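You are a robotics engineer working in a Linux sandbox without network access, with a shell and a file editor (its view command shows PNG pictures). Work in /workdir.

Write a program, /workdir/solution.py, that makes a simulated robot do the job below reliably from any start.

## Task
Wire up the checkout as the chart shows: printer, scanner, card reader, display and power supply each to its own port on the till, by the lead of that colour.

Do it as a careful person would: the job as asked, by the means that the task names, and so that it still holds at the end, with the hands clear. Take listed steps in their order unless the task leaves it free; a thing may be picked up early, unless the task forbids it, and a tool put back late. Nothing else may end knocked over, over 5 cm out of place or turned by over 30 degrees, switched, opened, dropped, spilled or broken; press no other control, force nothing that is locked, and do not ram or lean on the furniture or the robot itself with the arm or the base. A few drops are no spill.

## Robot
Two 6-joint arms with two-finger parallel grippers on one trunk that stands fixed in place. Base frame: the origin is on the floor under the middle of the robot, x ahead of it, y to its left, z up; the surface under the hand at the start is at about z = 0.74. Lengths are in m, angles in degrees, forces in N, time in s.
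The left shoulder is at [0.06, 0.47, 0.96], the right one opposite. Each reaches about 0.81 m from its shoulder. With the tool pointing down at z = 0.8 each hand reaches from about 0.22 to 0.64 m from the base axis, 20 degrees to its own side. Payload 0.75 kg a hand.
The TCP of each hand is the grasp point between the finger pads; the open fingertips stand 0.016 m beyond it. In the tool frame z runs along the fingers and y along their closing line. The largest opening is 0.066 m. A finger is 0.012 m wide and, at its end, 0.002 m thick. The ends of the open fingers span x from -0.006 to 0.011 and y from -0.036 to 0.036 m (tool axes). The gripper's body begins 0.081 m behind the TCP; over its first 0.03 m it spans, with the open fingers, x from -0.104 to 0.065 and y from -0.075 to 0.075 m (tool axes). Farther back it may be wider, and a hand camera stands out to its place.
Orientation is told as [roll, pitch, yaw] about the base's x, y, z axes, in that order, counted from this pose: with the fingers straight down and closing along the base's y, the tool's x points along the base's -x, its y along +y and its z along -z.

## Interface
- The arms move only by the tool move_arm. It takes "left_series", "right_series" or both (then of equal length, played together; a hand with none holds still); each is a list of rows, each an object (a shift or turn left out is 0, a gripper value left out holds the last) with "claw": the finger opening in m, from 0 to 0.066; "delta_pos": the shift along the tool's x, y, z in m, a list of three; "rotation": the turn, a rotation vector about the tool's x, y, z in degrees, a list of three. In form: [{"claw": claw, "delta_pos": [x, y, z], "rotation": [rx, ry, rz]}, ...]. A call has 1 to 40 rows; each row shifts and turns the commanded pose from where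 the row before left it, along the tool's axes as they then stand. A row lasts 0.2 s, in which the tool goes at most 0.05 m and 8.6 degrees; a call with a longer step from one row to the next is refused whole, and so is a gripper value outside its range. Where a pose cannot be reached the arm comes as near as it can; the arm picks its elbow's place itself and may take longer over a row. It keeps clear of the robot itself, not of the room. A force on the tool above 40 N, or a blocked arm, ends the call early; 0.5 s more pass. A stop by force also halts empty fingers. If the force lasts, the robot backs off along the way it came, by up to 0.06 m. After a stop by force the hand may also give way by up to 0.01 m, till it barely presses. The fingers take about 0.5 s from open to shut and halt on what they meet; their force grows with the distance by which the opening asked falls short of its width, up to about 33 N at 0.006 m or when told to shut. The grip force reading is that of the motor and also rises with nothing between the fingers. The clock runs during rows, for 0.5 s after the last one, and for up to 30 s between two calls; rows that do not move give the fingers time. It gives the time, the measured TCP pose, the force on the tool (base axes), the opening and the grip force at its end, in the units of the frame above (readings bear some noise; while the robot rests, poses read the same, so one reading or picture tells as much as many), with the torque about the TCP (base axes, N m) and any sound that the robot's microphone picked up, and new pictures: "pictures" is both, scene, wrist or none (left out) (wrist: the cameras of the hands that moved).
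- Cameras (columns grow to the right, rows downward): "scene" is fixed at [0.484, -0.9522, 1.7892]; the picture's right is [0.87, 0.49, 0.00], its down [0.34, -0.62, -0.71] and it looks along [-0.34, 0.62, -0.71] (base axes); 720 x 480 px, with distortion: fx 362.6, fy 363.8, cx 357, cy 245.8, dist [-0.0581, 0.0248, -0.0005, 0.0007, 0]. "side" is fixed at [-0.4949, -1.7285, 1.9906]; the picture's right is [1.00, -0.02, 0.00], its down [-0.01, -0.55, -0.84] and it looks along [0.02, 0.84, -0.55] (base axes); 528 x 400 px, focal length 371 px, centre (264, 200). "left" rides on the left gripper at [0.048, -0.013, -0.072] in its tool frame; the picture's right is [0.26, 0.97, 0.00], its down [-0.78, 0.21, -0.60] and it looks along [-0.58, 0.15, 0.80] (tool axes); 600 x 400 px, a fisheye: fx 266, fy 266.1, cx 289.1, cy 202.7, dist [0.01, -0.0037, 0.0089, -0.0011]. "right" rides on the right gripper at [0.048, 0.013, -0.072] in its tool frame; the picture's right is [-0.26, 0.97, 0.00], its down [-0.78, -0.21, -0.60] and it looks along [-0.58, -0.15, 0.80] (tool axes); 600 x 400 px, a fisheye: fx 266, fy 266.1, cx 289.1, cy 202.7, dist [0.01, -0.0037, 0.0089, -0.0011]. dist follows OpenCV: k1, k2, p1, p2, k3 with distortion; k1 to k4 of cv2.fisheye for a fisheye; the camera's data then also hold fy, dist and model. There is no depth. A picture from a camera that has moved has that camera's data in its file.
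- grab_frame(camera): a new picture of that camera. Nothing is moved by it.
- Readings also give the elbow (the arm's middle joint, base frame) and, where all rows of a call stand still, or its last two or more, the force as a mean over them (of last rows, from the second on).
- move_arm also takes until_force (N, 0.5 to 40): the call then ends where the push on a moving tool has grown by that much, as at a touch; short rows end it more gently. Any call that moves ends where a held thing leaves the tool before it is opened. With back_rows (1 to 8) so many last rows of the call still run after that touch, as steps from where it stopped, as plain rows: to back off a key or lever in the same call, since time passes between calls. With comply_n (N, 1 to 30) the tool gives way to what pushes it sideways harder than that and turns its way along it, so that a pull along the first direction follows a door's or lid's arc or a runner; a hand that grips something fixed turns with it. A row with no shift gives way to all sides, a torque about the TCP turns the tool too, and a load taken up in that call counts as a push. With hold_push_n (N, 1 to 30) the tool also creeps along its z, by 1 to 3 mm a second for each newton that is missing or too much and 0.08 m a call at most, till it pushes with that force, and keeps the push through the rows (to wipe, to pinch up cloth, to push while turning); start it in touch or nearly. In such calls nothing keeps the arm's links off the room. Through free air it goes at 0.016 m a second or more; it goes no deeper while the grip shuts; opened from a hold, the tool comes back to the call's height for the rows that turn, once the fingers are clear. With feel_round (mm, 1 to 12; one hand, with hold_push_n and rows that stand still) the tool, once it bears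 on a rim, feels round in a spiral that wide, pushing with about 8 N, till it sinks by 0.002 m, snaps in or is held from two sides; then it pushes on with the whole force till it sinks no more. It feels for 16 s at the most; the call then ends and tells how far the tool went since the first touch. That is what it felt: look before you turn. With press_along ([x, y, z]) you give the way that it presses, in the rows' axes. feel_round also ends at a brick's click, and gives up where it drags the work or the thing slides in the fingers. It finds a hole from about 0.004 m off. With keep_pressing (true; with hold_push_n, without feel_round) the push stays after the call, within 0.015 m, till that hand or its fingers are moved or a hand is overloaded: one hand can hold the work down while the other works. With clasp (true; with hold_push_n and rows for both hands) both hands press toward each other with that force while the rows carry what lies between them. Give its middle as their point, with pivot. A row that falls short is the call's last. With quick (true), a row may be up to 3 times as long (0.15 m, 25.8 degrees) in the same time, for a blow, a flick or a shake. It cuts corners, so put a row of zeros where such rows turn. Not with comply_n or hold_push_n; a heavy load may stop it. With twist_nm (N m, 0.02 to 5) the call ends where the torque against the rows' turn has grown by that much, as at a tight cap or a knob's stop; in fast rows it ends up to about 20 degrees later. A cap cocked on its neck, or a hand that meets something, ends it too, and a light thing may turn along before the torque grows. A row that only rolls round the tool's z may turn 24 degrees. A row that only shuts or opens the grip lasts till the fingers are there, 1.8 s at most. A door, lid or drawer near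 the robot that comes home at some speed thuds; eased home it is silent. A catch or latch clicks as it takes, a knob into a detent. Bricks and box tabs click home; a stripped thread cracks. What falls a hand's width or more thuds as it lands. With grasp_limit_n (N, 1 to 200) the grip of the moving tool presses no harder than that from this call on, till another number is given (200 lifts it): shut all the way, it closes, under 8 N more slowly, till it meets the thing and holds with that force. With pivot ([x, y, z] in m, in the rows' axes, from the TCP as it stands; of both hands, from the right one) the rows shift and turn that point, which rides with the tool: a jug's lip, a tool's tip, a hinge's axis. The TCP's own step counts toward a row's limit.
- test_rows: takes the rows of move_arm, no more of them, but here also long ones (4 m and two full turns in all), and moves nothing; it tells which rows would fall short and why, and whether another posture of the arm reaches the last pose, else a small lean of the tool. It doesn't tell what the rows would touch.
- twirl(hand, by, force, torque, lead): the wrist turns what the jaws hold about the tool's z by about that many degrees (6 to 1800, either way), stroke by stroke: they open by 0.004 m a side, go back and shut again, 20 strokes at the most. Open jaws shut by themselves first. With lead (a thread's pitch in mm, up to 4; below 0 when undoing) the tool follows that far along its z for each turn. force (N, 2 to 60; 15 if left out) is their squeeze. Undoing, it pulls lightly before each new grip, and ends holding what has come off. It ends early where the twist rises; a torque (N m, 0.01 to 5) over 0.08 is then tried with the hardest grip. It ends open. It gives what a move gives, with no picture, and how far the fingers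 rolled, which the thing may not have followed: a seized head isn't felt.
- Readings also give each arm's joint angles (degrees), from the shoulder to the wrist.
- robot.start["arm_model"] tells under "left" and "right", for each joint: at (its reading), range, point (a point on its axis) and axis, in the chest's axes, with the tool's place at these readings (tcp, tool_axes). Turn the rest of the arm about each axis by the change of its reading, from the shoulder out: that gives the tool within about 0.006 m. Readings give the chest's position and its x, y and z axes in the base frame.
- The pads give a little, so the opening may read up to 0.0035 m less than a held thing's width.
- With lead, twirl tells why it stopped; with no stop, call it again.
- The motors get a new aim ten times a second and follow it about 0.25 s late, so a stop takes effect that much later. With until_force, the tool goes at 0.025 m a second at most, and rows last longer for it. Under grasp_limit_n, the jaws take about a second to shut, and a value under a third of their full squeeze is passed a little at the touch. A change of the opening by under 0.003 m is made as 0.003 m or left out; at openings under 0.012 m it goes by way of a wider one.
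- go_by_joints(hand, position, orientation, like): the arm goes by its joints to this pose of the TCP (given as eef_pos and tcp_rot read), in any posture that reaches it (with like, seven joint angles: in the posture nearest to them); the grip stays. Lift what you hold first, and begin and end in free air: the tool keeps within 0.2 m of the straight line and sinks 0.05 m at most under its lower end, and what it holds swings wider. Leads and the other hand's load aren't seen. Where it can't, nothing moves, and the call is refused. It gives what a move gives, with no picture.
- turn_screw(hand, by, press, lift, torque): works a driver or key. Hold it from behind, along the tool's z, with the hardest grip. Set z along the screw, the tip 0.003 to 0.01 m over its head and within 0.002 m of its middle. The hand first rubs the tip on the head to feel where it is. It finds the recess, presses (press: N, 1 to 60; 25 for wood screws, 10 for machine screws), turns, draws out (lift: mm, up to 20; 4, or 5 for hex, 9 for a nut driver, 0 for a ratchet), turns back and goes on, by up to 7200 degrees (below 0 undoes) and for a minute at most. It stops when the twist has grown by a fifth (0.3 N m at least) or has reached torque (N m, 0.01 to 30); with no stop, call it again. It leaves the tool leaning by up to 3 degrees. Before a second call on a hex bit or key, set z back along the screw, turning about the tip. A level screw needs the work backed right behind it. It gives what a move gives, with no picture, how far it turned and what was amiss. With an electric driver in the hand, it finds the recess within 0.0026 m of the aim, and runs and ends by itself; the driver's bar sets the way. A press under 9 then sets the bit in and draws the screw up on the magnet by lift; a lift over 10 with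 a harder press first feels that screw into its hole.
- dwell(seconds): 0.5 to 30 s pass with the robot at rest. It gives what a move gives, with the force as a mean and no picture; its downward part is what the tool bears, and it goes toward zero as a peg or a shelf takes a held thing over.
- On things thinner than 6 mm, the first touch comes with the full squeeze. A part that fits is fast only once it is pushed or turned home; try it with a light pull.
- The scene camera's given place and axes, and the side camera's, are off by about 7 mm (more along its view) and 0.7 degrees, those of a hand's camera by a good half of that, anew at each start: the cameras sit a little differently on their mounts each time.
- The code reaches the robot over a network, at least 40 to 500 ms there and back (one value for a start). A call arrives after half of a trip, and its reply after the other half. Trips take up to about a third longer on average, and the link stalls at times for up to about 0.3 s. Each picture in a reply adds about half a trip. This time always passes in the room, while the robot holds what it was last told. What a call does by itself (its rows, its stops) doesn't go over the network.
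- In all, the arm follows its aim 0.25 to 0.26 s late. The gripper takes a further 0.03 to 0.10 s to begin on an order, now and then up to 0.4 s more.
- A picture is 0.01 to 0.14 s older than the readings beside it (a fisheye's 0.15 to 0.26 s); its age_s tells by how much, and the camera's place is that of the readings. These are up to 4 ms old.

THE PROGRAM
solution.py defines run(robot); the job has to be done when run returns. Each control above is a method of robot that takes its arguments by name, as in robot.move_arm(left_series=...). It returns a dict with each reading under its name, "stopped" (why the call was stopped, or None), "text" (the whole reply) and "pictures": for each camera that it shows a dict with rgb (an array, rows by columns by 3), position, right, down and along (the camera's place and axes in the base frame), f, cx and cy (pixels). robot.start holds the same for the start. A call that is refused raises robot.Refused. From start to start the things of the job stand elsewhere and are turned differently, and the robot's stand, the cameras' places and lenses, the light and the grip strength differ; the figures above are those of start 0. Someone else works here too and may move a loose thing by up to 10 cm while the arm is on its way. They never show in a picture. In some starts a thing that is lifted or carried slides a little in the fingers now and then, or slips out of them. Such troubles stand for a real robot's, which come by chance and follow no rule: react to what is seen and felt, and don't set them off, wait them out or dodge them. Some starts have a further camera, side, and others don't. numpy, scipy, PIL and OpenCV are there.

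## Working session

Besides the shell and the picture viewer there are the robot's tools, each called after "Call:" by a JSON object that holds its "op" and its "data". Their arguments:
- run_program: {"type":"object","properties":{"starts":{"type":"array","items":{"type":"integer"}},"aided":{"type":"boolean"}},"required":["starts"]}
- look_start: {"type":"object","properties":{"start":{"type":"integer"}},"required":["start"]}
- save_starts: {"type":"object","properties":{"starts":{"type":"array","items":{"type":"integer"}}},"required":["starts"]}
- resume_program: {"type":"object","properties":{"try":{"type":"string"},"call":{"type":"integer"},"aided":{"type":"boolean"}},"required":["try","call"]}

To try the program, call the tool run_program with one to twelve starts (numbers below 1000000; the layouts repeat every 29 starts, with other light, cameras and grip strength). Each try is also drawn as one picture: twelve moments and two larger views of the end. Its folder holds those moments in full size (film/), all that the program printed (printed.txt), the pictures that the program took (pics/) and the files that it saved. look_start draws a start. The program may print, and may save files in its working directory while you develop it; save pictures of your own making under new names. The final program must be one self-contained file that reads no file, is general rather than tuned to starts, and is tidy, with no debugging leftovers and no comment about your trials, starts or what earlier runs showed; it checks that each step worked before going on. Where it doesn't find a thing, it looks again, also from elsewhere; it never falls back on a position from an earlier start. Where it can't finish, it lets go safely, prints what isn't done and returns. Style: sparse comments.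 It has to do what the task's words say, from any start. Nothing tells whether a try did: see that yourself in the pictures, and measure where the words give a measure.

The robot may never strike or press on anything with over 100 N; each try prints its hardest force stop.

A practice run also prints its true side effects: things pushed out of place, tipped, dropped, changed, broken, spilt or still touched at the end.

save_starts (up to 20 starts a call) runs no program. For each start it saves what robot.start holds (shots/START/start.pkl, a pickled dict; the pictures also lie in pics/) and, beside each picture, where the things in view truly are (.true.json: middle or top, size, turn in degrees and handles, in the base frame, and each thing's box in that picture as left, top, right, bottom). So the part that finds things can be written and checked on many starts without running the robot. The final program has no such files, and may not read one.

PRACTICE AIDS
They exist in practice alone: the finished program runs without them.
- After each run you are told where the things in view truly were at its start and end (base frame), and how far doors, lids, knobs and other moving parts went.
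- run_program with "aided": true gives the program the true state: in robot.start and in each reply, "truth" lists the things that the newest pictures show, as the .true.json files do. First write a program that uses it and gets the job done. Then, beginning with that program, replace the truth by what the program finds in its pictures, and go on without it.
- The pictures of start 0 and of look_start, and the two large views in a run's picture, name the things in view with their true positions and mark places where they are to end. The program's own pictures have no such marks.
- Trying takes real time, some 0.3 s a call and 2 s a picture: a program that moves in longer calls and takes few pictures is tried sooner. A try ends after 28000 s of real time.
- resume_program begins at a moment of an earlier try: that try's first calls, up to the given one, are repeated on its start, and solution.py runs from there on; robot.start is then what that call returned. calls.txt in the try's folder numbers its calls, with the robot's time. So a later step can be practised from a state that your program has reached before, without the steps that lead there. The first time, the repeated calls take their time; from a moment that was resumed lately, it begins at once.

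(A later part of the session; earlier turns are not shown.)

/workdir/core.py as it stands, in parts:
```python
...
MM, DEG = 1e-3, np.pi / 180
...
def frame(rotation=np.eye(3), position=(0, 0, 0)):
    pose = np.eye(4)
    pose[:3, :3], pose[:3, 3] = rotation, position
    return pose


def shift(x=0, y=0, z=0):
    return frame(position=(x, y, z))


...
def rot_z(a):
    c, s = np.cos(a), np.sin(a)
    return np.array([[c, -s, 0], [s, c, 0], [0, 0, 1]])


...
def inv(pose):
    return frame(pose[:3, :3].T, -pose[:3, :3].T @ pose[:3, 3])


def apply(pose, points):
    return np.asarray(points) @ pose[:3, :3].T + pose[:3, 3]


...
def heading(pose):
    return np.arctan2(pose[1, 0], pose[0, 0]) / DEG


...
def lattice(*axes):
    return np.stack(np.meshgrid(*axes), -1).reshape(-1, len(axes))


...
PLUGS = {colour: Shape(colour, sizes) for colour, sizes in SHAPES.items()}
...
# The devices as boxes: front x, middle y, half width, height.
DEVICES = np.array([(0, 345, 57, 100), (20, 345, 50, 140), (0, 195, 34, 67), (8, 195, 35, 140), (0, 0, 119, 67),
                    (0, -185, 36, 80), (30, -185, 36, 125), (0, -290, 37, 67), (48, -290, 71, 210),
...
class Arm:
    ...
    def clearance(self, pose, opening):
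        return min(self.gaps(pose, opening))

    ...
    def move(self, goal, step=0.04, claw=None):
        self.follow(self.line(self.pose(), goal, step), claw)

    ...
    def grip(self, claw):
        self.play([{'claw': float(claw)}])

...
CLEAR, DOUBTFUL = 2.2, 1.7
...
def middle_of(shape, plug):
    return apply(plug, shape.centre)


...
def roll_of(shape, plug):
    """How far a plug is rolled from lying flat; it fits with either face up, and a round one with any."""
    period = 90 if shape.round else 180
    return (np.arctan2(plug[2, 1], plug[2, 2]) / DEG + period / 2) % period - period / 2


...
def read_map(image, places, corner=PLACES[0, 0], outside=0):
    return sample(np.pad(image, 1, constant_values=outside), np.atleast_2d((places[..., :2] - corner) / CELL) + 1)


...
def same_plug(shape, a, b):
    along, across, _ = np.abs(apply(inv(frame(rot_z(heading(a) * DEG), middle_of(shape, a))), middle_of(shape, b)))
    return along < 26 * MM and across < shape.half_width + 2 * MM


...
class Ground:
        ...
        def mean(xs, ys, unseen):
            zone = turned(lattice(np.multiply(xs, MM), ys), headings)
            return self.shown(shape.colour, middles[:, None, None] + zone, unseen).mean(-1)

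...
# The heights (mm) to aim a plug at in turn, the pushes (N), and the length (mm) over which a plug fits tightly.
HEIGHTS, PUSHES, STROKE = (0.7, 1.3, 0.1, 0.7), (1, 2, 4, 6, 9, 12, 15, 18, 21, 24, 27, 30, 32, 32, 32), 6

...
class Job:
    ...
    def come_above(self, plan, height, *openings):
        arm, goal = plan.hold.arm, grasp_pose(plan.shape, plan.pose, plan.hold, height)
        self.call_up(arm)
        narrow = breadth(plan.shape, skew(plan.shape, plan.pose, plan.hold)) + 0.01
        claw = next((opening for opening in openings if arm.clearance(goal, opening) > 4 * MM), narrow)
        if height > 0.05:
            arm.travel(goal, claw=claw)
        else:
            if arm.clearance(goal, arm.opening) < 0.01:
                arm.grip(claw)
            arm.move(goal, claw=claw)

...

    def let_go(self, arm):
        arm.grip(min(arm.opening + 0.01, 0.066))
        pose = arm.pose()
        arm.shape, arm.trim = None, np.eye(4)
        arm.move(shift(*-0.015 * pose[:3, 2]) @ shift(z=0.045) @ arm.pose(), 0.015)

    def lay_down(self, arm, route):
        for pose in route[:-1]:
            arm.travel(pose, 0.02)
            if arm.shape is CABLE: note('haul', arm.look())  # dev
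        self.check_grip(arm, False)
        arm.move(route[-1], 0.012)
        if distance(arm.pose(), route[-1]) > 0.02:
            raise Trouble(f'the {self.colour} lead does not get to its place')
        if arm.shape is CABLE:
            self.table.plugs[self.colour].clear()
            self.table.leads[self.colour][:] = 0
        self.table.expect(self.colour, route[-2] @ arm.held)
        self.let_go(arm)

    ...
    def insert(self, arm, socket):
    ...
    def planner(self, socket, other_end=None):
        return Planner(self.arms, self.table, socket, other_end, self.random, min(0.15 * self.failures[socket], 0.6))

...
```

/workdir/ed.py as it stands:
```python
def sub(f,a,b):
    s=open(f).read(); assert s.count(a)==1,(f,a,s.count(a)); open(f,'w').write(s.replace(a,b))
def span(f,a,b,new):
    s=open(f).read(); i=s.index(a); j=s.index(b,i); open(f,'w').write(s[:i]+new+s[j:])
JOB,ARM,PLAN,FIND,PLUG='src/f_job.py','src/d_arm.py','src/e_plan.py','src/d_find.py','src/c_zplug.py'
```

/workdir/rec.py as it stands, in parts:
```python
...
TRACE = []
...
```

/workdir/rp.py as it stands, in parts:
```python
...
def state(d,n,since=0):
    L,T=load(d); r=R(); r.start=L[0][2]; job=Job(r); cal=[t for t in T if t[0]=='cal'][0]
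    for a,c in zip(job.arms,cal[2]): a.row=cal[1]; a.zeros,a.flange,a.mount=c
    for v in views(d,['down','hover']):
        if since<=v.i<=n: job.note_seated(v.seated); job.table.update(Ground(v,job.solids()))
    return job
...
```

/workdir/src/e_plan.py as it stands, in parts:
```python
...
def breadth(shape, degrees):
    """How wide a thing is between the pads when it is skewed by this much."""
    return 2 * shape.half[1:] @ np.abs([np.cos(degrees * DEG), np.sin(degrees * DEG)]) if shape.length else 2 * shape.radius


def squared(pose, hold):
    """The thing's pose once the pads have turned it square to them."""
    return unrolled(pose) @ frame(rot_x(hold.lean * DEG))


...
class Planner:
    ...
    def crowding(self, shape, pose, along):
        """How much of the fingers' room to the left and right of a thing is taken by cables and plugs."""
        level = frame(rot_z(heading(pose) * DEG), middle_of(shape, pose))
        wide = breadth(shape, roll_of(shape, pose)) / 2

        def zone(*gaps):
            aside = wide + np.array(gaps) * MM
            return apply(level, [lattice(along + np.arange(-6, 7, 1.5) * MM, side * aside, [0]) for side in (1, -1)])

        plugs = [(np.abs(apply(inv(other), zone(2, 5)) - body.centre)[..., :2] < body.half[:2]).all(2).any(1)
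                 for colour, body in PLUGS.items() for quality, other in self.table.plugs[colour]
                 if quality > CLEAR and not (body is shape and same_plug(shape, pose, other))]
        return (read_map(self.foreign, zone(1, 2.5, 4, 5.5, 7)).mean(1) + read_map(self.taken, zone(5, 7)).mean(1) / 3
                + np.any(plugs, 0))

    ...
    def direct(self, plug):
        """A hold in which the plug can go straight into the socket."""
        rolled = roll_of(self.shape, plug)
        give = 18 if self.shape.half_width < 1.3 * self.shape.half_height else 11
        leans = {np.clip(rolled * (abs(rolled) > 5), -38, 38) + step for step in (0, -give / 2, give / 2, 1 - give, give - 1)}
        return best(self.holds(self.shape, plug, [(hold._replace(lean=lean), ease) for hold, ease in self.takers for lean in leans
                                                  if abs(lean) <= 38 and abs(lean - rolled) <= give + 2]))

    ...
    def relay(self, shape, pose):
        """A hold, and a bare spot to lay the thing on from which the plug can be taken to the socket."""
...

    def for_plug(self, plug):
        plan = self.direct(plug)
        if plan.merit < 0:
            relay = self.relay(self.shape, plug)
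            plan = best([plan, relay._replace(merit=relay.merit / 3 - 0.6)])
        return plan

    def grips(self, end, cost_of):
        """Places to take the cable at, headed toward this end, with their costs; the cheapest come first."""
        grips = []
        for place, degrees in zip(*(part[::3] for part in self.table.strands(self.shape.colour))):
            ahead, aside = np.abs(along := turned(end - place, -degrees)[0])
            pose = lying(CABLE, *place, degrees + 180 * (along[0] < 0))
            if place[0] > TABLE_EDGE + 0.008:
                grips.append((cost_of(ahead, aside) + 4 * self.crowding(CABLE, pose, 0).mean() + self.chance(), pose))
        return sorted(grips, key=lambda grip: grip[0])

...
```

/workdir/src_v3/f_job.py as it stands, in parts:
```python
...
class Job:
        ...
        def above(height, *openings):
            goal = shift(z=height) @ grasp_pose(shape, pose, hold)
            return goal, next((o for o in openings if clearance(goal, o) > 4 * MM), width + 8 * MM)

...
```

```bash
cd /workdir && cat src/a_geom.py; cat rp.py ed.py build.sh rec.py x5.py
```

```text
"""Wires up the checkout: each lead is found, taken by its plugs and pushed into its two sockets.

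All places are kept in the frame of the row of devices: its origin is on the table below the till's
middle port, x goes into the devices, y to the left and z up. The hand cameras measure that frame.
"""
from collections import namedtuple
from contextlib import suppress
from itertools import combinations, product

import cv2
import numpy as np
from scipy.optimize import least_squares
from scipy.spatial import ConvexHull
from scipy.spatial.transform import Rotation

MM, DEG = 1e-3, np.pi / 180
UNIT = np.array([MM] * 3 + [DEG] * 3)
DOWN = np.diag([-1.0, 1.0, -1.0])


# ---- Geometry ----

def frame(rotation=np.eye(3), position=(0, 0, 0)):
    pose = np.eye(4)
    pose[:3, :3], pose[:3, 3] = rotation, position
    return pose


def shift(x=0, y=0, z=0):
    return frame(position=(x, y, z))


def rot_x(a):
    c, s = np.cos(a), np.sin(a)
    return np.array([[1, 0, 0], [0, c, -s], [0, s, c]])


def rot_y(a):
    c, s = np.cos(a), np.sin(a)
    return np.array([[c, 0, s], [0, 1, 0], [-s, 0, c]])


def rot_z(a):
    c, s = np.cos(a), np.sin(a)
    return np.array([[c, -s, 0], [s, c, 0], [0, 0, 1]])


def twist(v):
    return frame(cv2.Rodrigues(np.array(v[3:6], float))[0], v[:3])


def untwist(pose):
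    return np.r_[pose[:3, 3], Rotation.from_matrix(pose[:3, :3]).as_rotvec()]


def inv(pose):
    return frame(pose[:3, :3].T, -pose[:3, :3].T @ pose[:3, 3])


def apply(pose, points):
    return np.asarray(points) @ pose[:3, :3].T + pose[:3, 3]


def unit(v):
    return v / (np.linalg.norm(v, axis=-1, keepdims=True) + 1e-12)


def orthonormal(columns):
    u, _, vt = np.linalg.svd(np.array(columns, float).T)
    return u @ vt


def hand_pose(position, pitch=0, yaw=0, lean=0):
    return frame(rot_z(yaw * DEG) @ rot_x(lean * DEG) @ rot_y(pitch * DEG) @ DOWN, position)


def hand_angles(pose):
    """The pitch, yaw and lean of hand_pose."""
    return Rotation.from_matrix(pose[:3, :3] @ DOWN).as_euler('ZXY', degrees=True)[[2, 0, 1]]


def heading(pose):
    return np.arctan2(pose[1, 0], pose[0, 0]) / DEG


def wrap(degrees):
    return (degrees + 180) % 360 - 180


def distance(a, b):
    return np.linalg.norm((a - b)[:3, 3])


def between(a, b, u):
    turn = untwist(inv(a) @ b) * [0, 0, 0, u, u, u]
    return frame((a @ twist(turn))[:3, :3], a[:3, 3] + u * (b[:3, 3] - a[:3, 3]))


def lattice(*axes):
    return np.stack(np.meshgrid(*axes), -1).reshape(-1, len(axes))


def linearise(f, n):
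    r = f(np.zeros(n))
    return r, np.stack([(f(step) - r) / 1e-3 for step in np.eye(n) * 1e-3], 1)


# ---- Kinematics (base frame; side is +1 for the left arm, -1 for the right) ----

SHOULDER, UPPER_ARM, FOREARM, HAND = np.array([0.06, 0.47, 0.96]), np.array([0.0596, 0, 0.3]), 0.3, 0.1998


def chain(side, q):
    """The tool's pose, and a point on each joint's axis with the axis."""
    shoulder = SHOULDER * [1, side, 1]
    r1 = rot_z(-side * q[0])
    r3 = r1 @ rot_y(q[1] + q[2])
    r4 = r3 @ rot_z(-side * q[3])
    r6 = r4 @ rot_y(q[4]) @ rot_z(-side * q[5])
    elbow = shoulder + r1 @ rot_y(q[1]) @ UPPER_ARM
    wrist = elbow + r3[:, 2] * FOREARM
    axes = [[0, 0, -side], r1[:, 1], r1[:, 1], -side * r3[:, 2], r4[:, 1], -side * r6[:, 2]]
    return frame(r6, wrist + r6[:, 2] * HAND), np.array([shoulder] * 2 + [elbow] + [wrist] * 3), np.array(axes)


def forward(side, q):
    return chain(side, q)[0]


def inverse(side, pose):
    """Joint angles for a pose; beyond its reach the arm is stretched toward it."""
    w = pose[:3, 3] - pose[:3, 2] * HAND - SHOULDER * [1, side, 1]
    upper, bend = np.linalg.norm(UPPER_ARM), np.arctan2(UPPER_ARM[0], UPPER_ARM[2])
    elbow = np.arccos(np.clip((w @ w - upper ** 2 - FOREARM ** 2) / (2 * upper * FOREARM), -1, 1))
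    azimuth = np.arctan2(w[1], w[0])
    q2 = np.arctan2(np.hypot(w[0], w[1]), w[2]) - bend
    q2 -= np.arctan2(FOREARM * np.sin(elbow), upper + FOREARM * np.cos(elbow))
    m = (rot_z(azimuth) @ rot_y(q2 + elbow + bend)).T @ pose[:3, :3]
    return np.array([-side * azimuth, q2, elbow + bend, -side * np.arctan2(m[1, 2], m[0, 2]),
                     np.arccos(np.clip(m[2, 2], -1, 1)), -side * np.arctan2(m[2, 1], -m[2, 0])])


def jacobian(side, q, point):
    _, on_axis, axes = chain(side, q)
    return np.vstack([np.cross(axes, point - on_axis).T, axes.T])


def weight_torques(side, q):
    tool, on_axis, axes = chain(side, q)
    shoulder, elbow, wrist = on_axis[1:4]
    links = [(0.8, 0.3 * shoulder + 0.7 * elbow, 2), (0.7, 0.4 * elbow + 0.6 * wrist, 3),
             (0.65, wrist + 0.09 * tool[:3, 2] - 0.013 * tool[:3, 0], 6)]
    return sum(np.sum(np.cross(at - on_axis, [0, 0, -9.81 * mass]) * axes, 1) * (np.arange(6) < joints)
               for mass, at, joints in links)
"""replay helper: job state at call n"""
from vw import *
import core
np.set_printoptions(precision=0,suppress=True,linewidth=200)
class R: 
    class Refused(Exception): pass
def state(d,n,since=0):
    L,T=load(d); r=R(); r.start=L[0][2]; job=Job(r); cal=[t for t in T if t[0]=='cal'][0]
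    for a,c in zip(job.arms,cal[2]): a.row=cal[1]; a.zeros,a.flange,a.mount=c
    for v in views(d,['down','hover']):
        if since<=v.i<=n: job.note_seated(v.seated); job.table.update(Ground(v,job.solids()))
    return job
def P(p): return f'({p[0,3]*1000:.0f},{p[1,3]*1000:.0f},{heading(p):.0f})'
def show(p):
    print('none' if not p.hold else (round(p.merit,2),p.hold.arm.name,p.hold[1:],p.shape.colour,P(p.pose),p.route and [(r[:3,3]*1000,hand_angles(r)) for r in p.route]))
def sub(f,a,b):
    s=open(f).read(); assert s.count(a)==1,(f,a,s.count(a)); open(f,'w').write(s.replace(a,b))
def span(f,a,b,new):
    s=open(f).read(); i=s.index(a); j=s.index(b,i); open(f,'w').write(s[:i]+new+s[j:])
JOB,ARM,PLAN,FIND,PLUG='src/f_job.py','src/d_arm.py','src/e_plan.py','src/d_find.py','src/c_zplug.py'
#!/bin/bash
cd /workdir; cat src/[a-z]_*.py "$@" > solution.py; cat src/[a-z]_*.py > core.py; echo "TRACE=[]" >> core.py; python -m py_compile solution.py


import pickle as _pk
TRACE = []
LOG = []
class Rec:
    def __init__(s,r): s.r=r; s.start=r.start; s.Refused=r.Refused; s.log=LOG; LOG.append(('start',{},r.start))
    def __getattr__(s,n):
        def f(**k):
            o=getattr(s.r,n)(**k); s.log.append((n,k,o)); return o
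        return f
def note(tag, view, *more):
    view.truth = LOG[-1][2].get('truth', [])
    TRACE.append(('view', tag, view.arm.name, len(LOG) - 1, view.camera, view.opening, *more)); return view
def step(tag, arm, *more):
    TRACE.append(('step', tag, len(LOG) - 1, arm.force, *more))
_run=run
def run(robot):
    r=Rec(robot)
    try: _run(r)
    finally:
        _pk.dump(r.log,open('log.pkl','wb')); _pk.dump(globals().get('TRACE'),open('trace.pkl','wb'))

LIMIT = 1400
```

```bash
cd /workdir && cp -r src src_v9 && cat > /tmp/e.py <<'EOF'
from ed import *
span(PLAN,"        level = frame(rot_z(heading(pose) * DEG), middle_of(shape, pose))\n","        return (read_map(self.foreign, zone(1,",'''        level, (_, wide) = footing(shape, pose)

        def zone(*gaps):
            aside = wide + np.array(gaps) * MM
            return apply(level, [lattice(along + np.arange(-6, 7, 1.5) * MM, side * aside, [0]) for side in (1, -1)])

        others = [footing(body, other) for colour, body in PLUGS.items() for quality, other in self.table.plugs[colour]
                  if quality > CLEAR and not (body is shape and same_plug(shape, pose, other))]
        plugs = [(np.abs(apply(inv(middle), zone(2, 5)))[..., :2] < half).all(2).any(1) for middle, half in others]
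''')
sub(PLAN,'''def squared(pose, hold):''','''def footing(shape, pose):
    """The level frame in a lying thing's middle, and its half length and half width as seen from above."""
    level = frame(rot_z(heading(pose) * DEG), middle_of(shape, pose))
    return level, np.array([shape.length, breadth(shape, roll_of(shape, pose))]) / 2


def squared(pose, hold):''')
span(PLAN,"    def for_plug(self, plug):","    def grips(",'''    def for_plug(self, plug):
        plan = self.direct(plug)
        if plan.merit < 0 and (relay := self.relay(self.shape, plug)).hold:
            worth = relay.merit / 3 - 0.6
            if worth - 2 * self.crowding(self.shape, plug, relay.hold.along).mean() > plan.merit:
                return relay._replace(merit=worth)
        return plan

''')
span(JOB,"    def let_go(self, arm):","    def lay_down(",'''    def let_go(self, arm):
        """Opens and lifts the fingers. If they lean, they first tip the plug over onto its face."""
        arm.grip(min(arm.opening + 0.01, 0.066))
        pose = arm.pose()
        arm.shape, arm.trim = None, np.eye(4)
        swept = shift(*-0.04 * pose[2, 1] * pose[:2, 1], 1 * MM) @ arm.pose()
        if abs(pose[2, 1]) > 0.4 and arm.clearance(swept, arm.opening) > 0:
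            TRACE.append(('info', 'sweep'))  # dev
            arm.move(swept, 0.006)
        arm.move(shift(*-0.015 * pose[:3, 2]) @ shift(z=0.045) @ arm.pose(), 0.015)

''')
sub(ARM,"(0, 345, 57, 100)","(0, 345, 61, 100)")
sub(JOB,"arm.clearance(goal, opening) > 4 * MM), narrow)","arm.clearance(goal, opening) > 8 * MM), narrow)")
sub(JOB,"(0.7, 1.3, 0.1, 0.7), (1,","(0.4, -0.2, 1.1, 0.4), (1,")
EOF
cp /tmp/e.py e_.py && python e_.py && rm e_.py && ./build.sh x5.py rec.py && cat > /tmp/t.py <<'EOF'
import sys; sys.path.insert(0,'/workdir')
from rp import *
job=state('runs/021_start84',10**9,10**9)
for s in range(10):
    p=job.planner(s); print(s,len(p.takers),{h.arm.name for h,_ in p.takers},round(max(e for _,e in p.takers),2))
EOF
python /tmp/t.py; cat tr.py | head -50; python tr.py - runs/021_start84 | cut -c1-170 | head -60
```

```text
0 8 {'left'} 0.81
1 21 {'left'} 1
2 21 {'left'} 1
3 21 {'left'} 1
4 26 {'left', 'right'} 1
5 33 {'left', 'right'} 1
6 21 {'right'} 1
7 21 {'right'} 1
8 12 {'right'} 0.69
9 6 {'right'} 0.96
from core import *
import pickle,sys,re,os
np.set_printoptions(precision=1,suppress=True,linewidth=250)
def load(d): return pickle.load(open(d+'/log.pkl','rb')), pickle.load(open(d+'/trace.pkl','rb'))
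def RL(p): r=roll_of(PLUGS['red'],p); return f'r{r:.0f}' if abs(r)>9 else ''
def P(p): return f'({p[0,3]*1000:.0f},{p[1,3]*1000:.0f},{heading(p):.0f}{RL(p)})'
def H(h): return f'{h[0]},{h[1]:.0f}'+(',T' if h[2] else '')+(f',a{h[3]*1000:.0f}' if len(h)>3 and h[3] else '')
def short(s):
    for k,v in (('does not lie','moved'),('get down','high'),('cannot be taken','cannot'),('between the fingers','noshow'),('do not hold','grip'),('in the fingers','inhand'),('not go in','NOTIN'),('halfway','HALF'),('in reach','noreach'),('blocked','blocked'),('is caught','CAUGHT'),('force on the tool','force'),('left the','slipped'),('leaves','slipped')):
        if k in s: return ('r:' if s.startswith('recover') else '')+(v if 'shifted' not in s else 'shifted')
    return s[:90]
if __name__=='__main__':
  show=sys.argv[1]
  for d in sys.argv[2:]:
    d,*rng=d.split(':'); a,b=map(int,rng) if rng else (0,99999)
    T=pickle.load(open(d+'/trace.pkl','rb')); line=''; i=0; kind=''; lo=9; print('\n=====',d,[t for t in T if t[0]=='cal'][0][1][:3,3]*1000,[t[2] for t in T if t[:2]==('info','order')],end=' ')
    for t in T:
        if t[0]=='view': i=t[3]
        if t[0]=='step': i=t[2]
        if not a<=i<=b: continue
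        w=''
        if t[0]=='plan':
            kind='' if t[7] is None else ('haul' if len(t)>9 and len(t[9])==4 else 'tug') if t[6]=='cable' else 'rel'
            w=(f'\n#{t[8]} {kind}{t[1]} {t[3][0]}{H(t[2])} {t[4]:.1f} {P(t[5])}'+(f'->{t[7][:2,3]*1000}{hand_angles(t[7])[1]:.0f}' if kind else '') if 'v' in show else f'| #{t[8]} {kind}{t[1]}{"S" if on_its_side(t[5]) else ""}')
        if t[0]=='replan': w=(f'>{t[2][0]}{H(t[1])} {t[3]:.1f} {P(t[4])}' if 'v' in show else RL(t[4]))+('' if (t[5] is None)==(kind=='') else ' REL' if kind=='' else ' DIR')
        if t[0]=='view' and t[1]=='close' and 'c' in show: w=f'c{t[8]:.2f}'
        if t[0]=='grasp' and 'g' in show: w=f'g{t[1][:3]}{"C" if t[2] else ""}'
        if t[0]=='opening' and ('o' in show or abs(t[1]-t[2]+.001)>.0009 and abs(t[1]-lo)>.0005): w=f'o{(t[1]-t[2])*1000:.1f}'
        if t[0]=='opening': lo=t[1]
        if t[0]=='plan': lo=9
        if t[0]=='align' and 'h' in show: w=f'A{t[1][:3]}{t[2]}/{t[3]}'
        if t[0]=='view' and t[1]=='hand' and 'h' in show: w=f'H{t[8]:.0f}'
        if t[0]=='view' and t[1]=='stuck': w='x'+(f'#{i}' if 'v' in show else '')
        if t[0]=='trouble': w=short(t[2])
        if t[0]=='seated': w='OK'
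        if t[0]=='info' and t[1]!='order': w=short(str(t[1:]))
        if t[0]=='step' and t[1] in show:
            e=t[4]; w=f'{t[1]}{e[0]:.1f},{e[1]:.1f},{e[2]:.1f}'+(f'({t[5][0]:.0f},{t[5][1]:.0f},{t[5][2]:.0f}|{np.linalg.norm(t[3]):.0f})'+('!' if 'snap' in t[7] else '') if t[1]=='p' else '')
        if w: print(w,end=' ')

===== runs/021_start84 [492.2  38.2 738. ] [6] | #58 haul0 o-2.0 | #97 rel6 | #116 6 OK | #158 rel9 | #178 rel9 | #197 rel9 high | #210 rel9 high | #223 rel9 | #242 rel9 
```

Call:
{"op": "run_program", "data": {"starts": [84,147,148,149,150,151,152,153,154,155,156,157], "aided": true}}

```text
start 84: the program ran to its end; ended at 1556 s after 1025 calls; force stops 1, the hardest at 52 N; side effects: none; picture: runs/022_start84/film.png
truly, at the start (base frame, m): grey lead middle [0.379, -0.229, 0.743]; grey plug middle [0.359, -0.353, 0.745], turned -166.0 degrees; grey plug middle [0.4, -0.372, 0.745], turned -179.0 degrees; red lead middle [0.311, 0.2, 0.744]; red plug middle [0.389, 0.313, 0.745], turned -50.0 degrees; red plug middle [0.421, 0.28, 0.745], turned -36.0 degrees; blue lead middle [0.345, -0.224, 0.743]; blue plug middle [0.29, -0.095, 0.746], turned 16.0 degrees; blue plug middle [0.325, -0.089, 0.746], turned 14.0 degrees; yellow lead middle [0.34, 0.204, 0.743]; yellow plug middle [0.307, 0.073, 0.746], turned -175.0 degrees; yellow plug middle [0.358, 0.067, 0.745], turned 172.0 degrees; black lead middle [0.458, -0.008, 0.743]; black plug middle [0.428, 0.125, 0.746], turned 4.0 degrees; black plug middle [0.468, 0.128, 0.746], turned 4.0 degrees; wiring chart middle [0.764, -0.02, 0.873], turned -86.0 degrees
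truly, at the end (base frame, m): grey lead middle [0.387, 0.258, 0.763]; grey plug middle [0.48, 0.385, 0.78], turned -89.0 degrees; grey plug middle [0.479, 0.13, 0.78], turned -91.0 degrees; red lead middle [0.398, 0.095, 0.764]; red plug middle [0.479, 0.085, 0.78], turned -90.0 degrees; red plug middle [0.478, 0.233, 0.779], turned -85.0 degrees; blue lead middle [0.381, -0.066, 0.761]; blue plug middle [0.48, -0.145, 0.78], turned 89.0 degrees; blue plug middle [0.481, 0.04, 0.78], turned -90.0 degrees; yellow lead middle [0.375, -0.043, 0.76]; yellow plug middle [0.479, -0.005, 0.779], turned -90.0 degrees; yellow plug middle [0.407, -0.143, 0.754], turned -93.0 degrees; black lead middle [0.402, -0.16, 0.764]; black plug middle [0.479, -0.345, 0.78], turned -91.0 degrees; black plug middle [0.478, -0.05, 0.779], turned -91.0 degrees
Not done: the yellow lead is not plugged into the display.

start 147: the program ran to its end; ended at 1029 s after 677 calls; force stops 0; side effects: none; picture: runs/022_start147/film.png
truly, at the start (base frame, m): grey lead middle [0.399, -0.179, 0.742]; grey plug middle [0.392, -0.318, 0.745], turned -161.0 degrees; grey plug middle [0.43, -0.305, 0.745], turned -161.0 degrees; red lead middle [0.313, 0.304, 0.742]; red plug middle [0.317, 0.44, 0.745], turned -10.0 degrees; red plug middle [0.356, 0.433, 0.745], turned -10.0 degrees; blue lead middle [0.335, -0.217, 0.743]; blue plug middle [0.299, -0.083, 0.746], turned 7.0 degrees; blue plug middle [0.338, -0.078, 0.746], turned 7.0 degrees; yellow lead middle [0.355, 0.222, 0.742]; yellow plug middle [0.272, 0.114, 0.745], turned 151.0 degrees; yellow plug middle [0.307, 0.094, 0.745], turned 151.0 degrees; black lead middle [0.432, -0.048, 0.744]; black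 plug middle [0.419, 0.078, 0.746], turned 13.0 degrees; black plug middle [0.458, 0.087, 0.746], turned 13.0 degrees; wiring chart middle [0.754, 0.076, 0.873], turned -85.0 degrees
truly, at the end (base frame, m): grey lead middle [0.39, 0.256, 0.762]; grey plug middle [0.479, 0.385, 0.78], turned -89.0 degrees; grey plug middle [0.479, 0.13, 0.78], turned -90.0 degrees; red lead middle [0.366, 0.154, 0.76]; red plug middle [0.479, 0.085, 0.78], turned -91.0 degrees; red plug middle [0.479, 0.235, 0.78], turned -89.0 degrees; blue lead middle [0.354, -0.053, 0.757]; blue plug middle [0.481, 0.039, 0.78], turned -89.0 degrees; blue plug middle [0.481, -0.145, 0.78], turned -90.0 degrees; yellow lead middle [0.412, -0.158, 0.764]; yellow plug middle [0.479, -0.005, 0.78], turned -89.0 degrees; yellow plug middle [0.478, -0.247, 0.778], turned -97.0 degrees; black lead middle [0.45, -0.204, 0.776]; black plug middle [0.48, -0.345, 0.78], turned -91.0 degrees; black plug middle [0.48, -0.05, 0.78], turned -89.0 degrees

start 148: the program ran to its end; ended at 930 s after 625 calls; force stops 0; side effects: none; picture: runs/022_start148/film.png
truly, at the start (base frame, m): grey lead middle [0.416, -0.115, 0.742]; grey plug middle [0.395, -0.221, 0.745], turned 164.0 degrees; grey plug middle [0.433, -0.232, 0.745], turned 164.0 degrees; red lead middle [0.419, 0.286, 0.742]; red plug middle [0.408, 0.422, 0.745], turned -4.0 degrees; red plug middle [0.448, 0.419, 0.745], turned -4.0 degrees; blue lead middle [0.357, -0.218, 0.743]; blue plug middle [0.323, -0.086, 0.746], turned 12.0 degrees; blue plug middle [0.362, -0.078, 0.747], turned 11.0 degrees; yellow lead middle [0.327, 0.349, 0.742]; yellow plug middle [0.291, 0.217, 0.745], turned 173.0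 degrees; yellow plug middle [0.331, 0.213, 0.745], turned 173.0 degrees; black lead middle [0.429, -0.031, 0.744]; black plug middle [0.413, 0.093, 0.746], turned 14.0 degrees; black plug middle [0.452, 0.103, 0.746], turned 14.0 degrees
truly, at the end (base frame, m): grey lead middle [0.403, 0.278, 0.772]; grey plug middle [0.48, 0.435, 0.78], turned -89.0 degrees; grey plug middle [0.479, 0.18, 0.78], turned -90.0 degrees; red lead middle [0.441, 0.168, 0.757]; red plug middle [0.479, 0.284, 0.78], turned -89.0 degrees; red plug middle [0.479, 0.135, 0.78], turned -90.0 degrees; blue lead middle [0.353, 0.001, 0.758]; blue plug middle [0.481, 0.09, 0.78], turned -89.0 degrees; blue plug middle [0.481, -0.095, 0.78], turned -91.0 degrees; yellow lead middle [0.392, -0.096, 0.78]; yellow plug middle [0.479, 0.044, 0.78], turned -89.0 degrees; yellow plug middle [0.479, -0.2, 0.78], turned -90.0 degrees; black lead middle [0.427, -0.156, 0.778]; black plug middle [0.479, -0.295, 0.779], turned -91.0 degrees; black plug middle [0.479, -0.001, 0.78], turned -88.0 degrees

start 149: the program ran to its end; ended at 1007 s after 628 calls; force stops 0; side effects: none; picture: runs/022_start149/film.png
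truly, at the start (base frame, m): grey lead middle [0.327, -0.19, 0.742]; grey plug middle [0.377, -0.317, 0.745], turned -150.0 degrees; grey plug middle [0.411, -0.297, 0.745], turned -150.0 degrees; red lead middle [0.368, 0.299, 0.742]; red plug middle [0.296, 0.417, 0.745], turned 15.0 degrees; red plug middle [0.335, 0.427, 0.745], turned 15.0 degrees; blue lead middle [0.371, -0.139, 0.743]; blue plug middle [0.293, -0.024, 0.746], turned 26.0 degrees; blue plug middle [0.329, -0.007, 0.746], turned 26.0 degrees; yellow lead middle [0.291, 0.331, 0.742]; yellow plug middle [0.303, 0.202, 0.745], turned -179.0 degrees; yellow plug middle [0.343, 0.203, 0.745], turned -179.0 degrees; black lead middle [0.435, 0.001, 0.743]; black plug middle [0.389, 0.129, 0.746], turned 11.0 degrees; black plug middle [0.428, 0.137, 0.746], turned 11.0 degrees
truly, at the end (base frame, m): grey lead middle [0.441, 0.224, 0.759]; grey plug middle [0.479, 0.384, 0.78], turned -88.0 degrees; grey plug middle [0.479, 0.13, 0.78], turned -90.0 degrees; red lead middle [0.412, 0.107, 0.763]; red plug middle [0.479, 0.085, 0.781], turned -90.0 degrees; red plug middle [0.479, 0.235, 0.78], turned -89.0 degrees; blue lead middle [0.354, -0.052, 0.757]; blue plug middle [0.481, 0.04, 0.78], turned -89.0 degrees; blue plug middle [0.481, -0.145, 0.78], turned -91.0 degrees; yellow lead middle [0.42, -0.166, 0.765]; yellow plug middle [0.479, -0.006, 0.78], turned -89.0 degrees; yellow plug middle [0.479, -0.251, 0.78], turned -89.0 degrees; black lead middle [0.449, -0.219, 0.758]; black plug middle [0.479, -0.346, 0.78], turned -89.0 degrees; black plug middle [0.48, -0.05, 0.78], turned -89.0 degrees

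start 150: the program ran to its end; ended at 1024 s after 656 calls; force stops 0; side effects: none; picture: runs/022_start150/film.png
truly, at the start (base frame, m): grey lead middle [0.417, -0.197, 0.742]; grey plug middle [0.366, -0.324, 0.745], turned 167.0 degrees; grey plug middle [0.405, -0.333, 0.745], turned 167.0 degrees; red lead middle [0.416, 0.159, 0.742]; red plug middle [0.409, 0.284, 0.745], turned -36.0 degrees; red plug middle [0.441, 0.26, 0.745], turned -36.0 degrees; blue lead middle [0.279, -0.195, 0.743]; blue plug middle [0.254, -0.059, 0.746], turned 2.0 degrees; blue plug middle [0.294, -0.057, 0.746], turned 2.0 degrees; yellow lead middle [0.353, 0.275, 0.742]; yellow plug middle [0.324, 0.142, 0.745], turned 176.0 degrees; yellow plug middle [0.364, 0.139, 0.745], turned 176.0 degrees; black lead middle [0.429, -0.074, 0.744]; black plug middle [0.382, 0.05, 0.746], turned 21.0 degrees; black plug middle [0.419, 0.064, 0.746], turned 21.0 degrees
truly, at the end (base frame, m): grey lead middle [0.386, 0.207, 0.763]; grey plug middle [0.479, 0.335, 0.78], turned -90.0 degrees; grey plug middle [0.479, 0.08, 0.78], turned -90.0 degrees; red lead middle [0.448, 0.047, 0.761]; red plug middle [0.479, 0.035, 0.78], turned -90.0 degrees; red plug middle [0.479, 0.185, 0.78], turned -90.0 degrees; blue lead middle [0.354, -0.102, 0.757]; blue plug middle [0.481, -0.01, 0.78], turned -89.0 degrees; blue plug middle [0.481, -0.195, 0.78], turned -90.0 degrees; yellow lead middle [0.417, -0.209, 0.763]; yellow plug middle [0.479, -0.056, 0.78], turned -88.0 degrees; yellow plug middle [0.479, -0.3, 0.781], turned -90.0 degrees; black lead middle [0.42, -0.264, 0.766]; black plug middle [0.48, -0.395, 0.78], turned -90.0 degrees; black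 plug middle [0.479, -0.101, 0.78], turned -88.0 degrees

start 151: the program ran to its end; ended at 1296 s after 693 calls; force stops 0; side effects: none; picture: runs/022_start151/film.png
truly, at the start (base frame, m): grey lead middle [0.377, -0.278, 0.742]; grey plug middle [0.366, -0.414, 0.745], turned -176.0 degrees; grey plug middle [0.406, -0.412, 0.745], turned -176.0 degrees; red lead middle [0.402, 0.161, 0.742]; red plug middle [0.375, 0.277, 0.745], turned 25.0 degrees; red plug middle [0.411, 0.294, 0.745], turned 25.0 degrees; blue lead middle [0.281, -0.126, 0.743]; blue plug middle [0.309, 0.01, 0.746], turned -20.0 degrees; blue plug middle [0.346, -0.004, 0.746], turned -20.0 degrees; yellow lead middle [0.33, 0.276, 0.742]; yellow plug middle [0.288, 0.146, 0.745], turned 171.0 degrees; yellow plug middle [0.327, 0.139, 0.745], turned 171.0 degrees; black lead middle [0.445, -0.08, 0.742]; black plug middle [0.43, 0.055, 0.746], turned -2.0 degrees; black plug middle [0.47, 0.054, 0.746], turned -2.0 degrees
truly, at the end (base frame, m): grey lead middle [0.414, 0.179, 0.768]; grey plug middle [0.479, 0.08, 0.78], turned -90.0 degrees; grey plug middle [0.48, 0.335, 0.78], turned -90.0 degrees; red lead middle [0.37, 0.119, 0.758]; red plug middle [0.479, 0.035, 0.78], turned -90.0 degrees; red plug middle [0.479, 0.185, 0.78], turned -90.0 degrees; blue lead middle [0.354, -0.103, 0.756]; blue plug middle [0.481, -0.01, 0.78], turned -90.0 degrees; blue plug middle [0.481, -0.195, 0.78], turned -91.0 degrees; yellow lead middle [0.38, -0.177, 0.762]; yellow plug middle [0.479, -0.056, 0.78], turned -89.0 degrees; yellow plug middle [0.479, -0.3, 0.78], turned -91.0 degrees; black lead middle [0.445, -0.254, 0.758]; black plug middle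 [0.479, -0.395, 0.781], turned -90.0 degrees; black plug middle [0.479, -0.1, 0.78], turned -90.0 degrees

start 152: the program ran to its end; ended at 1179 s after 743 calls; force stops 0; side effects: none; picture: runs/022_start152/film.png
truly, at the start (base frame, m): grey lead middle [0.373, -0.228, 0.742]; grey plug middle [0.378, -0.364, 0.745], turned -169.0 degrees; grey plug middle [0.418, -0.356, 0.745], turned -169.0 degrees; red lead middle [0.414, 0.284, 0.742]; red plug middle [0.395, 0.419, 0.745], turned -1.0 degrees; red plug middle [0.435, 0.418, 0.745], turned -1.0 degrees; blue lead middle [0.233, -0.176, 0.742]; blue plug middle [0.265, -0.042, 0.746], turned -22.0 degrees; blue plug middle [0.302, -0.056, 0.746], turned -22.0 degrees; yellow lead middle [0.338, 0.205, 0.742]; yellow plug middle [0.3, 0.074, 0.745], turned 172.0 degrees; yellow plug middle [0.339, 0.068, 0.745], turned 172.0 degrees; black lead middle [0.441, -0.01, 0.743]; black plug middle [0.408, 0.122, 0.746], turned 5.0 degrees; black plug middle [0.448, 0.126, 0.746], turned 5.0 degrees
truly, at the end (base frame, m): grey lead middle [0.437, 0.22, 0.757]; grey plug middle [0.479, 0.13, 0.78], turned -90.0 degrees; grey plug middle [0.479, 0.385, 0.78], turned -89.0 degrees; red lead middle [0.437, 0.124, 0.762]; red plug middle [0.479, 0.235, 0.78], turned -89.0 degrees; red plug middle [0.479, 0.085, 0.78], turned -89.0 degrees; blue lead middle [0.353, -0.054, 0.756]; blue plug middle [0.48, 0.04, 0.78], turned -89.0 degrees; blue plug middle [0.481, -0.145, 0.78], turned -91.0 degrees; yellow lead middle [0.385, -0.128, 0.764]; yellow plug middle [0.479, -0.005, 0.78], turned -90.0 degrees; yellow plug middle [0.479, -0.25, 0.78], turned -91.0 degrees; black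 lead middle [0.447, -0.218, 0.757]; black plug middle [0.48, -0.345, 0.78], turned -90.0 degrees; black plug middle [0.479, -0.05, 0.78], turned -89.0 degrees

start 153: the program ran to its end; ended at 1033 s after 643 calls; force stops 0; side effects: none; picture: runs/022_start153/film.png
truly, at the start (base frame, m): grey lead middle [0.426, -0.106, 0.742]; grey plug middle [0.41, -0.242, 0.745], turned -178.0 degrees; grey plug middle [0.45, -0.24, 0.745], turned -178.0 degrees; red lead middle [0.254, 0.281, 0.742]; red plug middle [0.285, 0.414, 0.745], turned -22.0 degrees; red plug middle [0.322, 0.4, 0.745], turned -22.0 degrees; blue lead middle [0.284, -0.149, 0.743]; blue plug middle [0.269, -0.011, 0.746], turned -3.0 degrees; blue plug middle [0.311, -0.013, 0.747], turned -2.0 degrees; yellow lead middle [0.344, 0.279, 0.742]; yellow plug middle [0.293, 0.152, 0.745], turned 167.0 degrees; yellow plug middle [0.332, 0.143, 0.745], turned 167.0 degrees; black lead middle [0.344, 0.031, 0.743]; black plug middle [0.408, 0.152, 0.746], turned -37.0 degrees; black plug middle [0.441, 0.128, 0.746], turned -37.0 degrees; wiring chart middle [0.763, 0.001, 0.873], turned -93.0 degrees
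truly, at the end (base frame, m): grey lead middle [0.411, 0.23, 0.77]; grey plug middle [0.479, 0.384, 0.78], turned -89.0 degrees; grey plug middle [0.479, 0.13, 0.78], turned -89.0 degrees; red lead middle [0.37, 0.146, 0.763]; red plug middle [0.479, 0.085, 0.78], turned -91.0 degrees; red plug middle [0.479, 0.234, 0.78], turned -89.0 degrees; blue lead middle [0.353, -0.055, 0.757]; blue plug middle [0.481, 0.039, 0.78], turned -88.0 degrees; blue plug middle [0.481, -0.145, 0.78], turned -90.0 degrees; yellow lead middle [0.382, -0.132, 0.774]; yellow plug middle [0.479, -0.006, 0.78], turned -89.0 degrees; yellow plug middle [0.479, -0.25, 0.781], turned -90.0 degrees; black lead middle [0.385, -0.199, 0.773]; black plug middle [0.478, -0.345, 0.781], turned -90.0 degrees; black plug middle [0.48, -0.051, 0.78], turned -89.0 degrees

start 154: the program ran to its end; ended at 999 s after 708 calls; force stops 0; side effects: none; picture: runs/022_start154/film.png
truly, at the start (base frame, m): grey lead middle [0.443, -0.196, 0.742]; grey plug middle [0.396, -0.324, 0.745], turned 168.0 degrees; grey plug middle [0.435, -0.332, 0.745], turned 168.0 degrees; red lead middle [0.304, 0.325, 0.742]; red plug middle [0.319, 0.461, 0.745], turned -15.0 degrees; red plug middle [0.357, 0.45, 0.745], turned -15.0 degrees; blue lead middle [0.289, -0.129, 0.743]; blue plug middle [0.256, 0.005, 0.746], turned 6.0 degrees; blue plug middle [0.296, 0.009, 0.746], turned 6.0 degrees; yellow lead middle [0.373, 0.239, 0.742]; yellow plug middle [0.298, 0.125, 0.745], turned 155.0 degrees; yellow plug middle [0.334, 0.108, 0.745], turned 155.0 degrees; black lead middle [0.453, 0.037, 0.742]; black plug middle [0.422, 0.168, 0.746], turned 10.0 degrees; black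 plug middle [0.461, 0.175, 0.746], turned 10.0 degrees
truly, at the end (base frame, m): grey lead middle [0.41, 0.279, 0.77]; grey plug middle [0.479, 0.435, 0.78], turned -90.0 degrees; grey plug middle [0.479, 0.18, 0.78], turned -90.0 degrees; red lead middle [0.37, 0.198, 0.762]; red plug middle [0.479, 0.135, 0.78], turned -90.0 degrees; red plug middle [0.479, 0.285, 0.78], turned -90.0 degrees; blue lead middle [0.354, -0.004, 0.757]; blue plug middle [0.481, 0.089, 0.78], turned -89.0 degrees; yellow lead middle [0.382, -0.078, 0.764]; yellow plug middle [0.479, 0.045, 0.78], turned -89.0 degrees; yellow plug middle [0.479, -0.2, 0.781], turned -90.0 degrees; black lead middle [0.447, -0.156, 0.762]; black plug middle [0.48, 0.0, 0.78], turned -89.0 degrees; black plug middle [0.479, -0.295, 0.781], turned -90.0 degrees

start 155: the program ran to its end; ended at 896 s after 650 calls; force stops 0; side effects: none; picture: runs/022_start155/film.png
truly, at the start (base frame, m): grey lead middle [0.352, -0.106, 0.742]; grey plug middle [0.376, -0.24, 0.745], turned -161.0 degrees; grey plug middle [0.414, -0.227, 0.745], turned -161.0 degrees; red lead middle [0.4, 0.276, 0.742]; red plug middle [0.381, 0.411, 0.745], turned 0.0 degrees; red plug middle [0.421, 0.411, 0.745], turned 0.0 degrees; blue lead middle [0.372, -0.253, 0.743]; blue plug middle [0.309, -0.13, 0.746], turned 19.0 degrees; blue plug middle [0.346, -0.117, 0.746], turned 19.0 degrees; yellow lead middle [0.333, 0.29, 0.742]; yellow plug middle [0.333, 0.154, 0.745], turned -172.0 degrees; yellow plug middle [0.373, 0.159, 0.745], turned -172.0 degrees; black lead middle [0.392, -0.081, 0.742]; black plug middle [0.341, 0.048, 0.746], turned 1.0 degrees; black plug middle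 [0.381, 0.049, 0.746], turned 1.0 degrees
truly, at the end (base frame, m): grey lead middle [0.387, 0.256, 0.766]; grey plug middle [0.479, 0.384, 0.78], turned -88.0 degrees; grey plug middle [0.479, 0.13, 0.781], turned -90.0 degrees; red lead middle [0.366, 0.154, 0.762]; red plug middle [0.479, 0.085, 0.781], turned -91.0 degrees; red plug middle [0.479, 0.235, 0.78], turned -89.0 degrees; blue lead middle [0.354, -0.055, 0.757]; blue plug middle [0.481, 0.039, 0.78], turned -89.0 degrees; blue plug middle [0.481, -0.145, 0.78], turned -90.0 degrees; yellow lead middle [0.384, -0.13, 0.764]; yellow plug middle [0.479, -0.006, 0.78], turned -88.0 degrees; yellow plug middle [0.479, -0.251, 0.781], turned -89.0 degrees; black lead middle [0.451, -0.217, 0.758]; black plug middle [0.478, -0.345, 0.779], turned -90.0 degrees; black plug middle [0.48, -0.051, 0.78], turned -89.0 degrees

start 156: the program ran to its end; ended at 1035 s after 770 calls; force stops 0; side effects: none; picture: runs/022_start156/film.png
truly, at the start (base frame, m): grey lead middle [0.431, -0.16, 0.743]; grey plug middle [0.4, -0.293, 0.745], turned 175.0 degrees; grey plug middle [0.44, -0.296, 0.745], turned 174.0 degrees; red lead middle [0.372, 0.185, 0.743]; red plug middle [0.387, 0.337, 0.745], turned -13.0 degrees; red plug middle [0.443, 0.281, 0.745], turned -5.0 degrees; blue lead middle [0.33, -0.218, 0.743]; blue plug middle [0.276, -0.091, 0.746], turned 14.0 degrees; blue plug middle [0.315, -0.081, 0.746], turned 14.0 degrees; yellow lead middle [0.352, 0.16, 0.744]; yellow plug middle [0.287, 0.038, 0.746], turned 168.0 degrees; yellow plug middle [0.34, 0.025, 0.745], turned 158.0 degrees; black lead middle [0.424, -0.033, 0.743]; black plug middle [0.411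, 0.11, 0.746], turned 2.0 degrees; black plug middle [0.434, 0.092, 0.746], turned 12.0 degrees
truly, at the end (base frame, m): grey lead middle [0.43, 0.171, 0.761]; grey plug middle [0.479, 0.335, 0.78], turned -90.0 degrees; grey plug middle [0.479, 0.08, 0.781], turned -90.0 degrees; red lead middle [0.41, 0.039, 0.761]; red plug middle [0.479, 0.035, 0.78], turned -90.0 degrees; red plug middle [0.479, 0.185, 0.78], turned -89.0 degrees; blue lead middle [0.355, -0.111, 0.756]; blue plug middle [0.481, -0.01, 0.78], turned -89.0 degrees; blue plug middle [0.481, -0.195, 0.78], turned -90.0 degrees; yellow lead middle [0.397, -0.138, 0.766]; yellow plug middle [0.479, -0.056, 0.78], turned -88.0 degrees; yellow plug middle [0.479, -0.299, 0.78], turned -93.0 degrees; black lead middle [0.403, -0.247, 0.765]; black plug middle [0.479, -0.394, 0.78], turned -92.0 degrees; black plug middle [0.478, -0.101, 0.78], turned -88.0 degrees

start 157: the program ran to its end; ended at 1243 s after 804 calls; force stops 1, the hardest at 40 N; side effects: none; picture: runs/022_start157/film.png
truly, at the start (base frame, m): grey lead middle [0.405, -0.297, 0.745]; grey plug middle [0.364, -0.42, 0.745], turned 177.0 degrees; grey plug middle [0.42, -0.442, 0.746], turned 177.0 degrees; red lead middle [0.394, 0.249, 0.742]; red plug middle [0.332, 0.37, 0.745], turned 19.0 degrees; red plug middle [0.369, 0.383, 0.745], turned 19.0 degrees; blue lead middle [0.365, -0.28, 0.744]; blue plug middle [0.277, -0.172, 0.746], turned 28.0 degrees; blue plug middle [0.312, -0.152, 0.746], turned 30.0 degrees; yellow lead middle [0.22, 0.209, 0.742]; yellow plug middle [0.215, 0.072, 0.745], turned -174.0 degrees; yellow plug middle [0.255, 0.077, 0.745], turned -174.0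 degrees; black lead middle [0.347, -0.103, 0.742]; black plug middle [0.328, 0.035, 0.746], turned -15.0 degrees; black plug middle [0.367, 0.025, 0.746], turned -15.0 degrees
truly, at the end (base frame, m): grey lead middle [0.312, 0.209, 0.759]; grey plug middle [0.429, 0.08, 0.78], turned -90.0 degrees; grey plug middle [0.43, 0.335, 0.78], turned -90.0 degrees; red lead middle [0.387, 0.071, 0.758]; red plug middle [0.43, 0.185, 0.78], turned -90.0 degrees; red plug middle [0.43, 0.035, 0.78], turned -90.0 degrees; blue lead middle [0.304, -0.102, 0.756]; blue plug middle [0.431, -0.01, 0.78], turned -91.0 degrees; blue plug middle [0.431, -0.195, 0.78], turned -90.0 degrees; yellow lead middle [0.332, -0.178, 0.763]; yellow plug middle [0.429, -0.056, 0.78], turned -88.0 degrees; yellow plug middle [0.429, -0.3, 0.78], turned -90.0 degrees; black lead middle [0.402, -0.265, 0.758]; black plug middle [0.429, -0.395, 0.78], turned -90.0 degrees; black plug middle [0.43, -0.1, 0.78], turned -89.0 degrees
```

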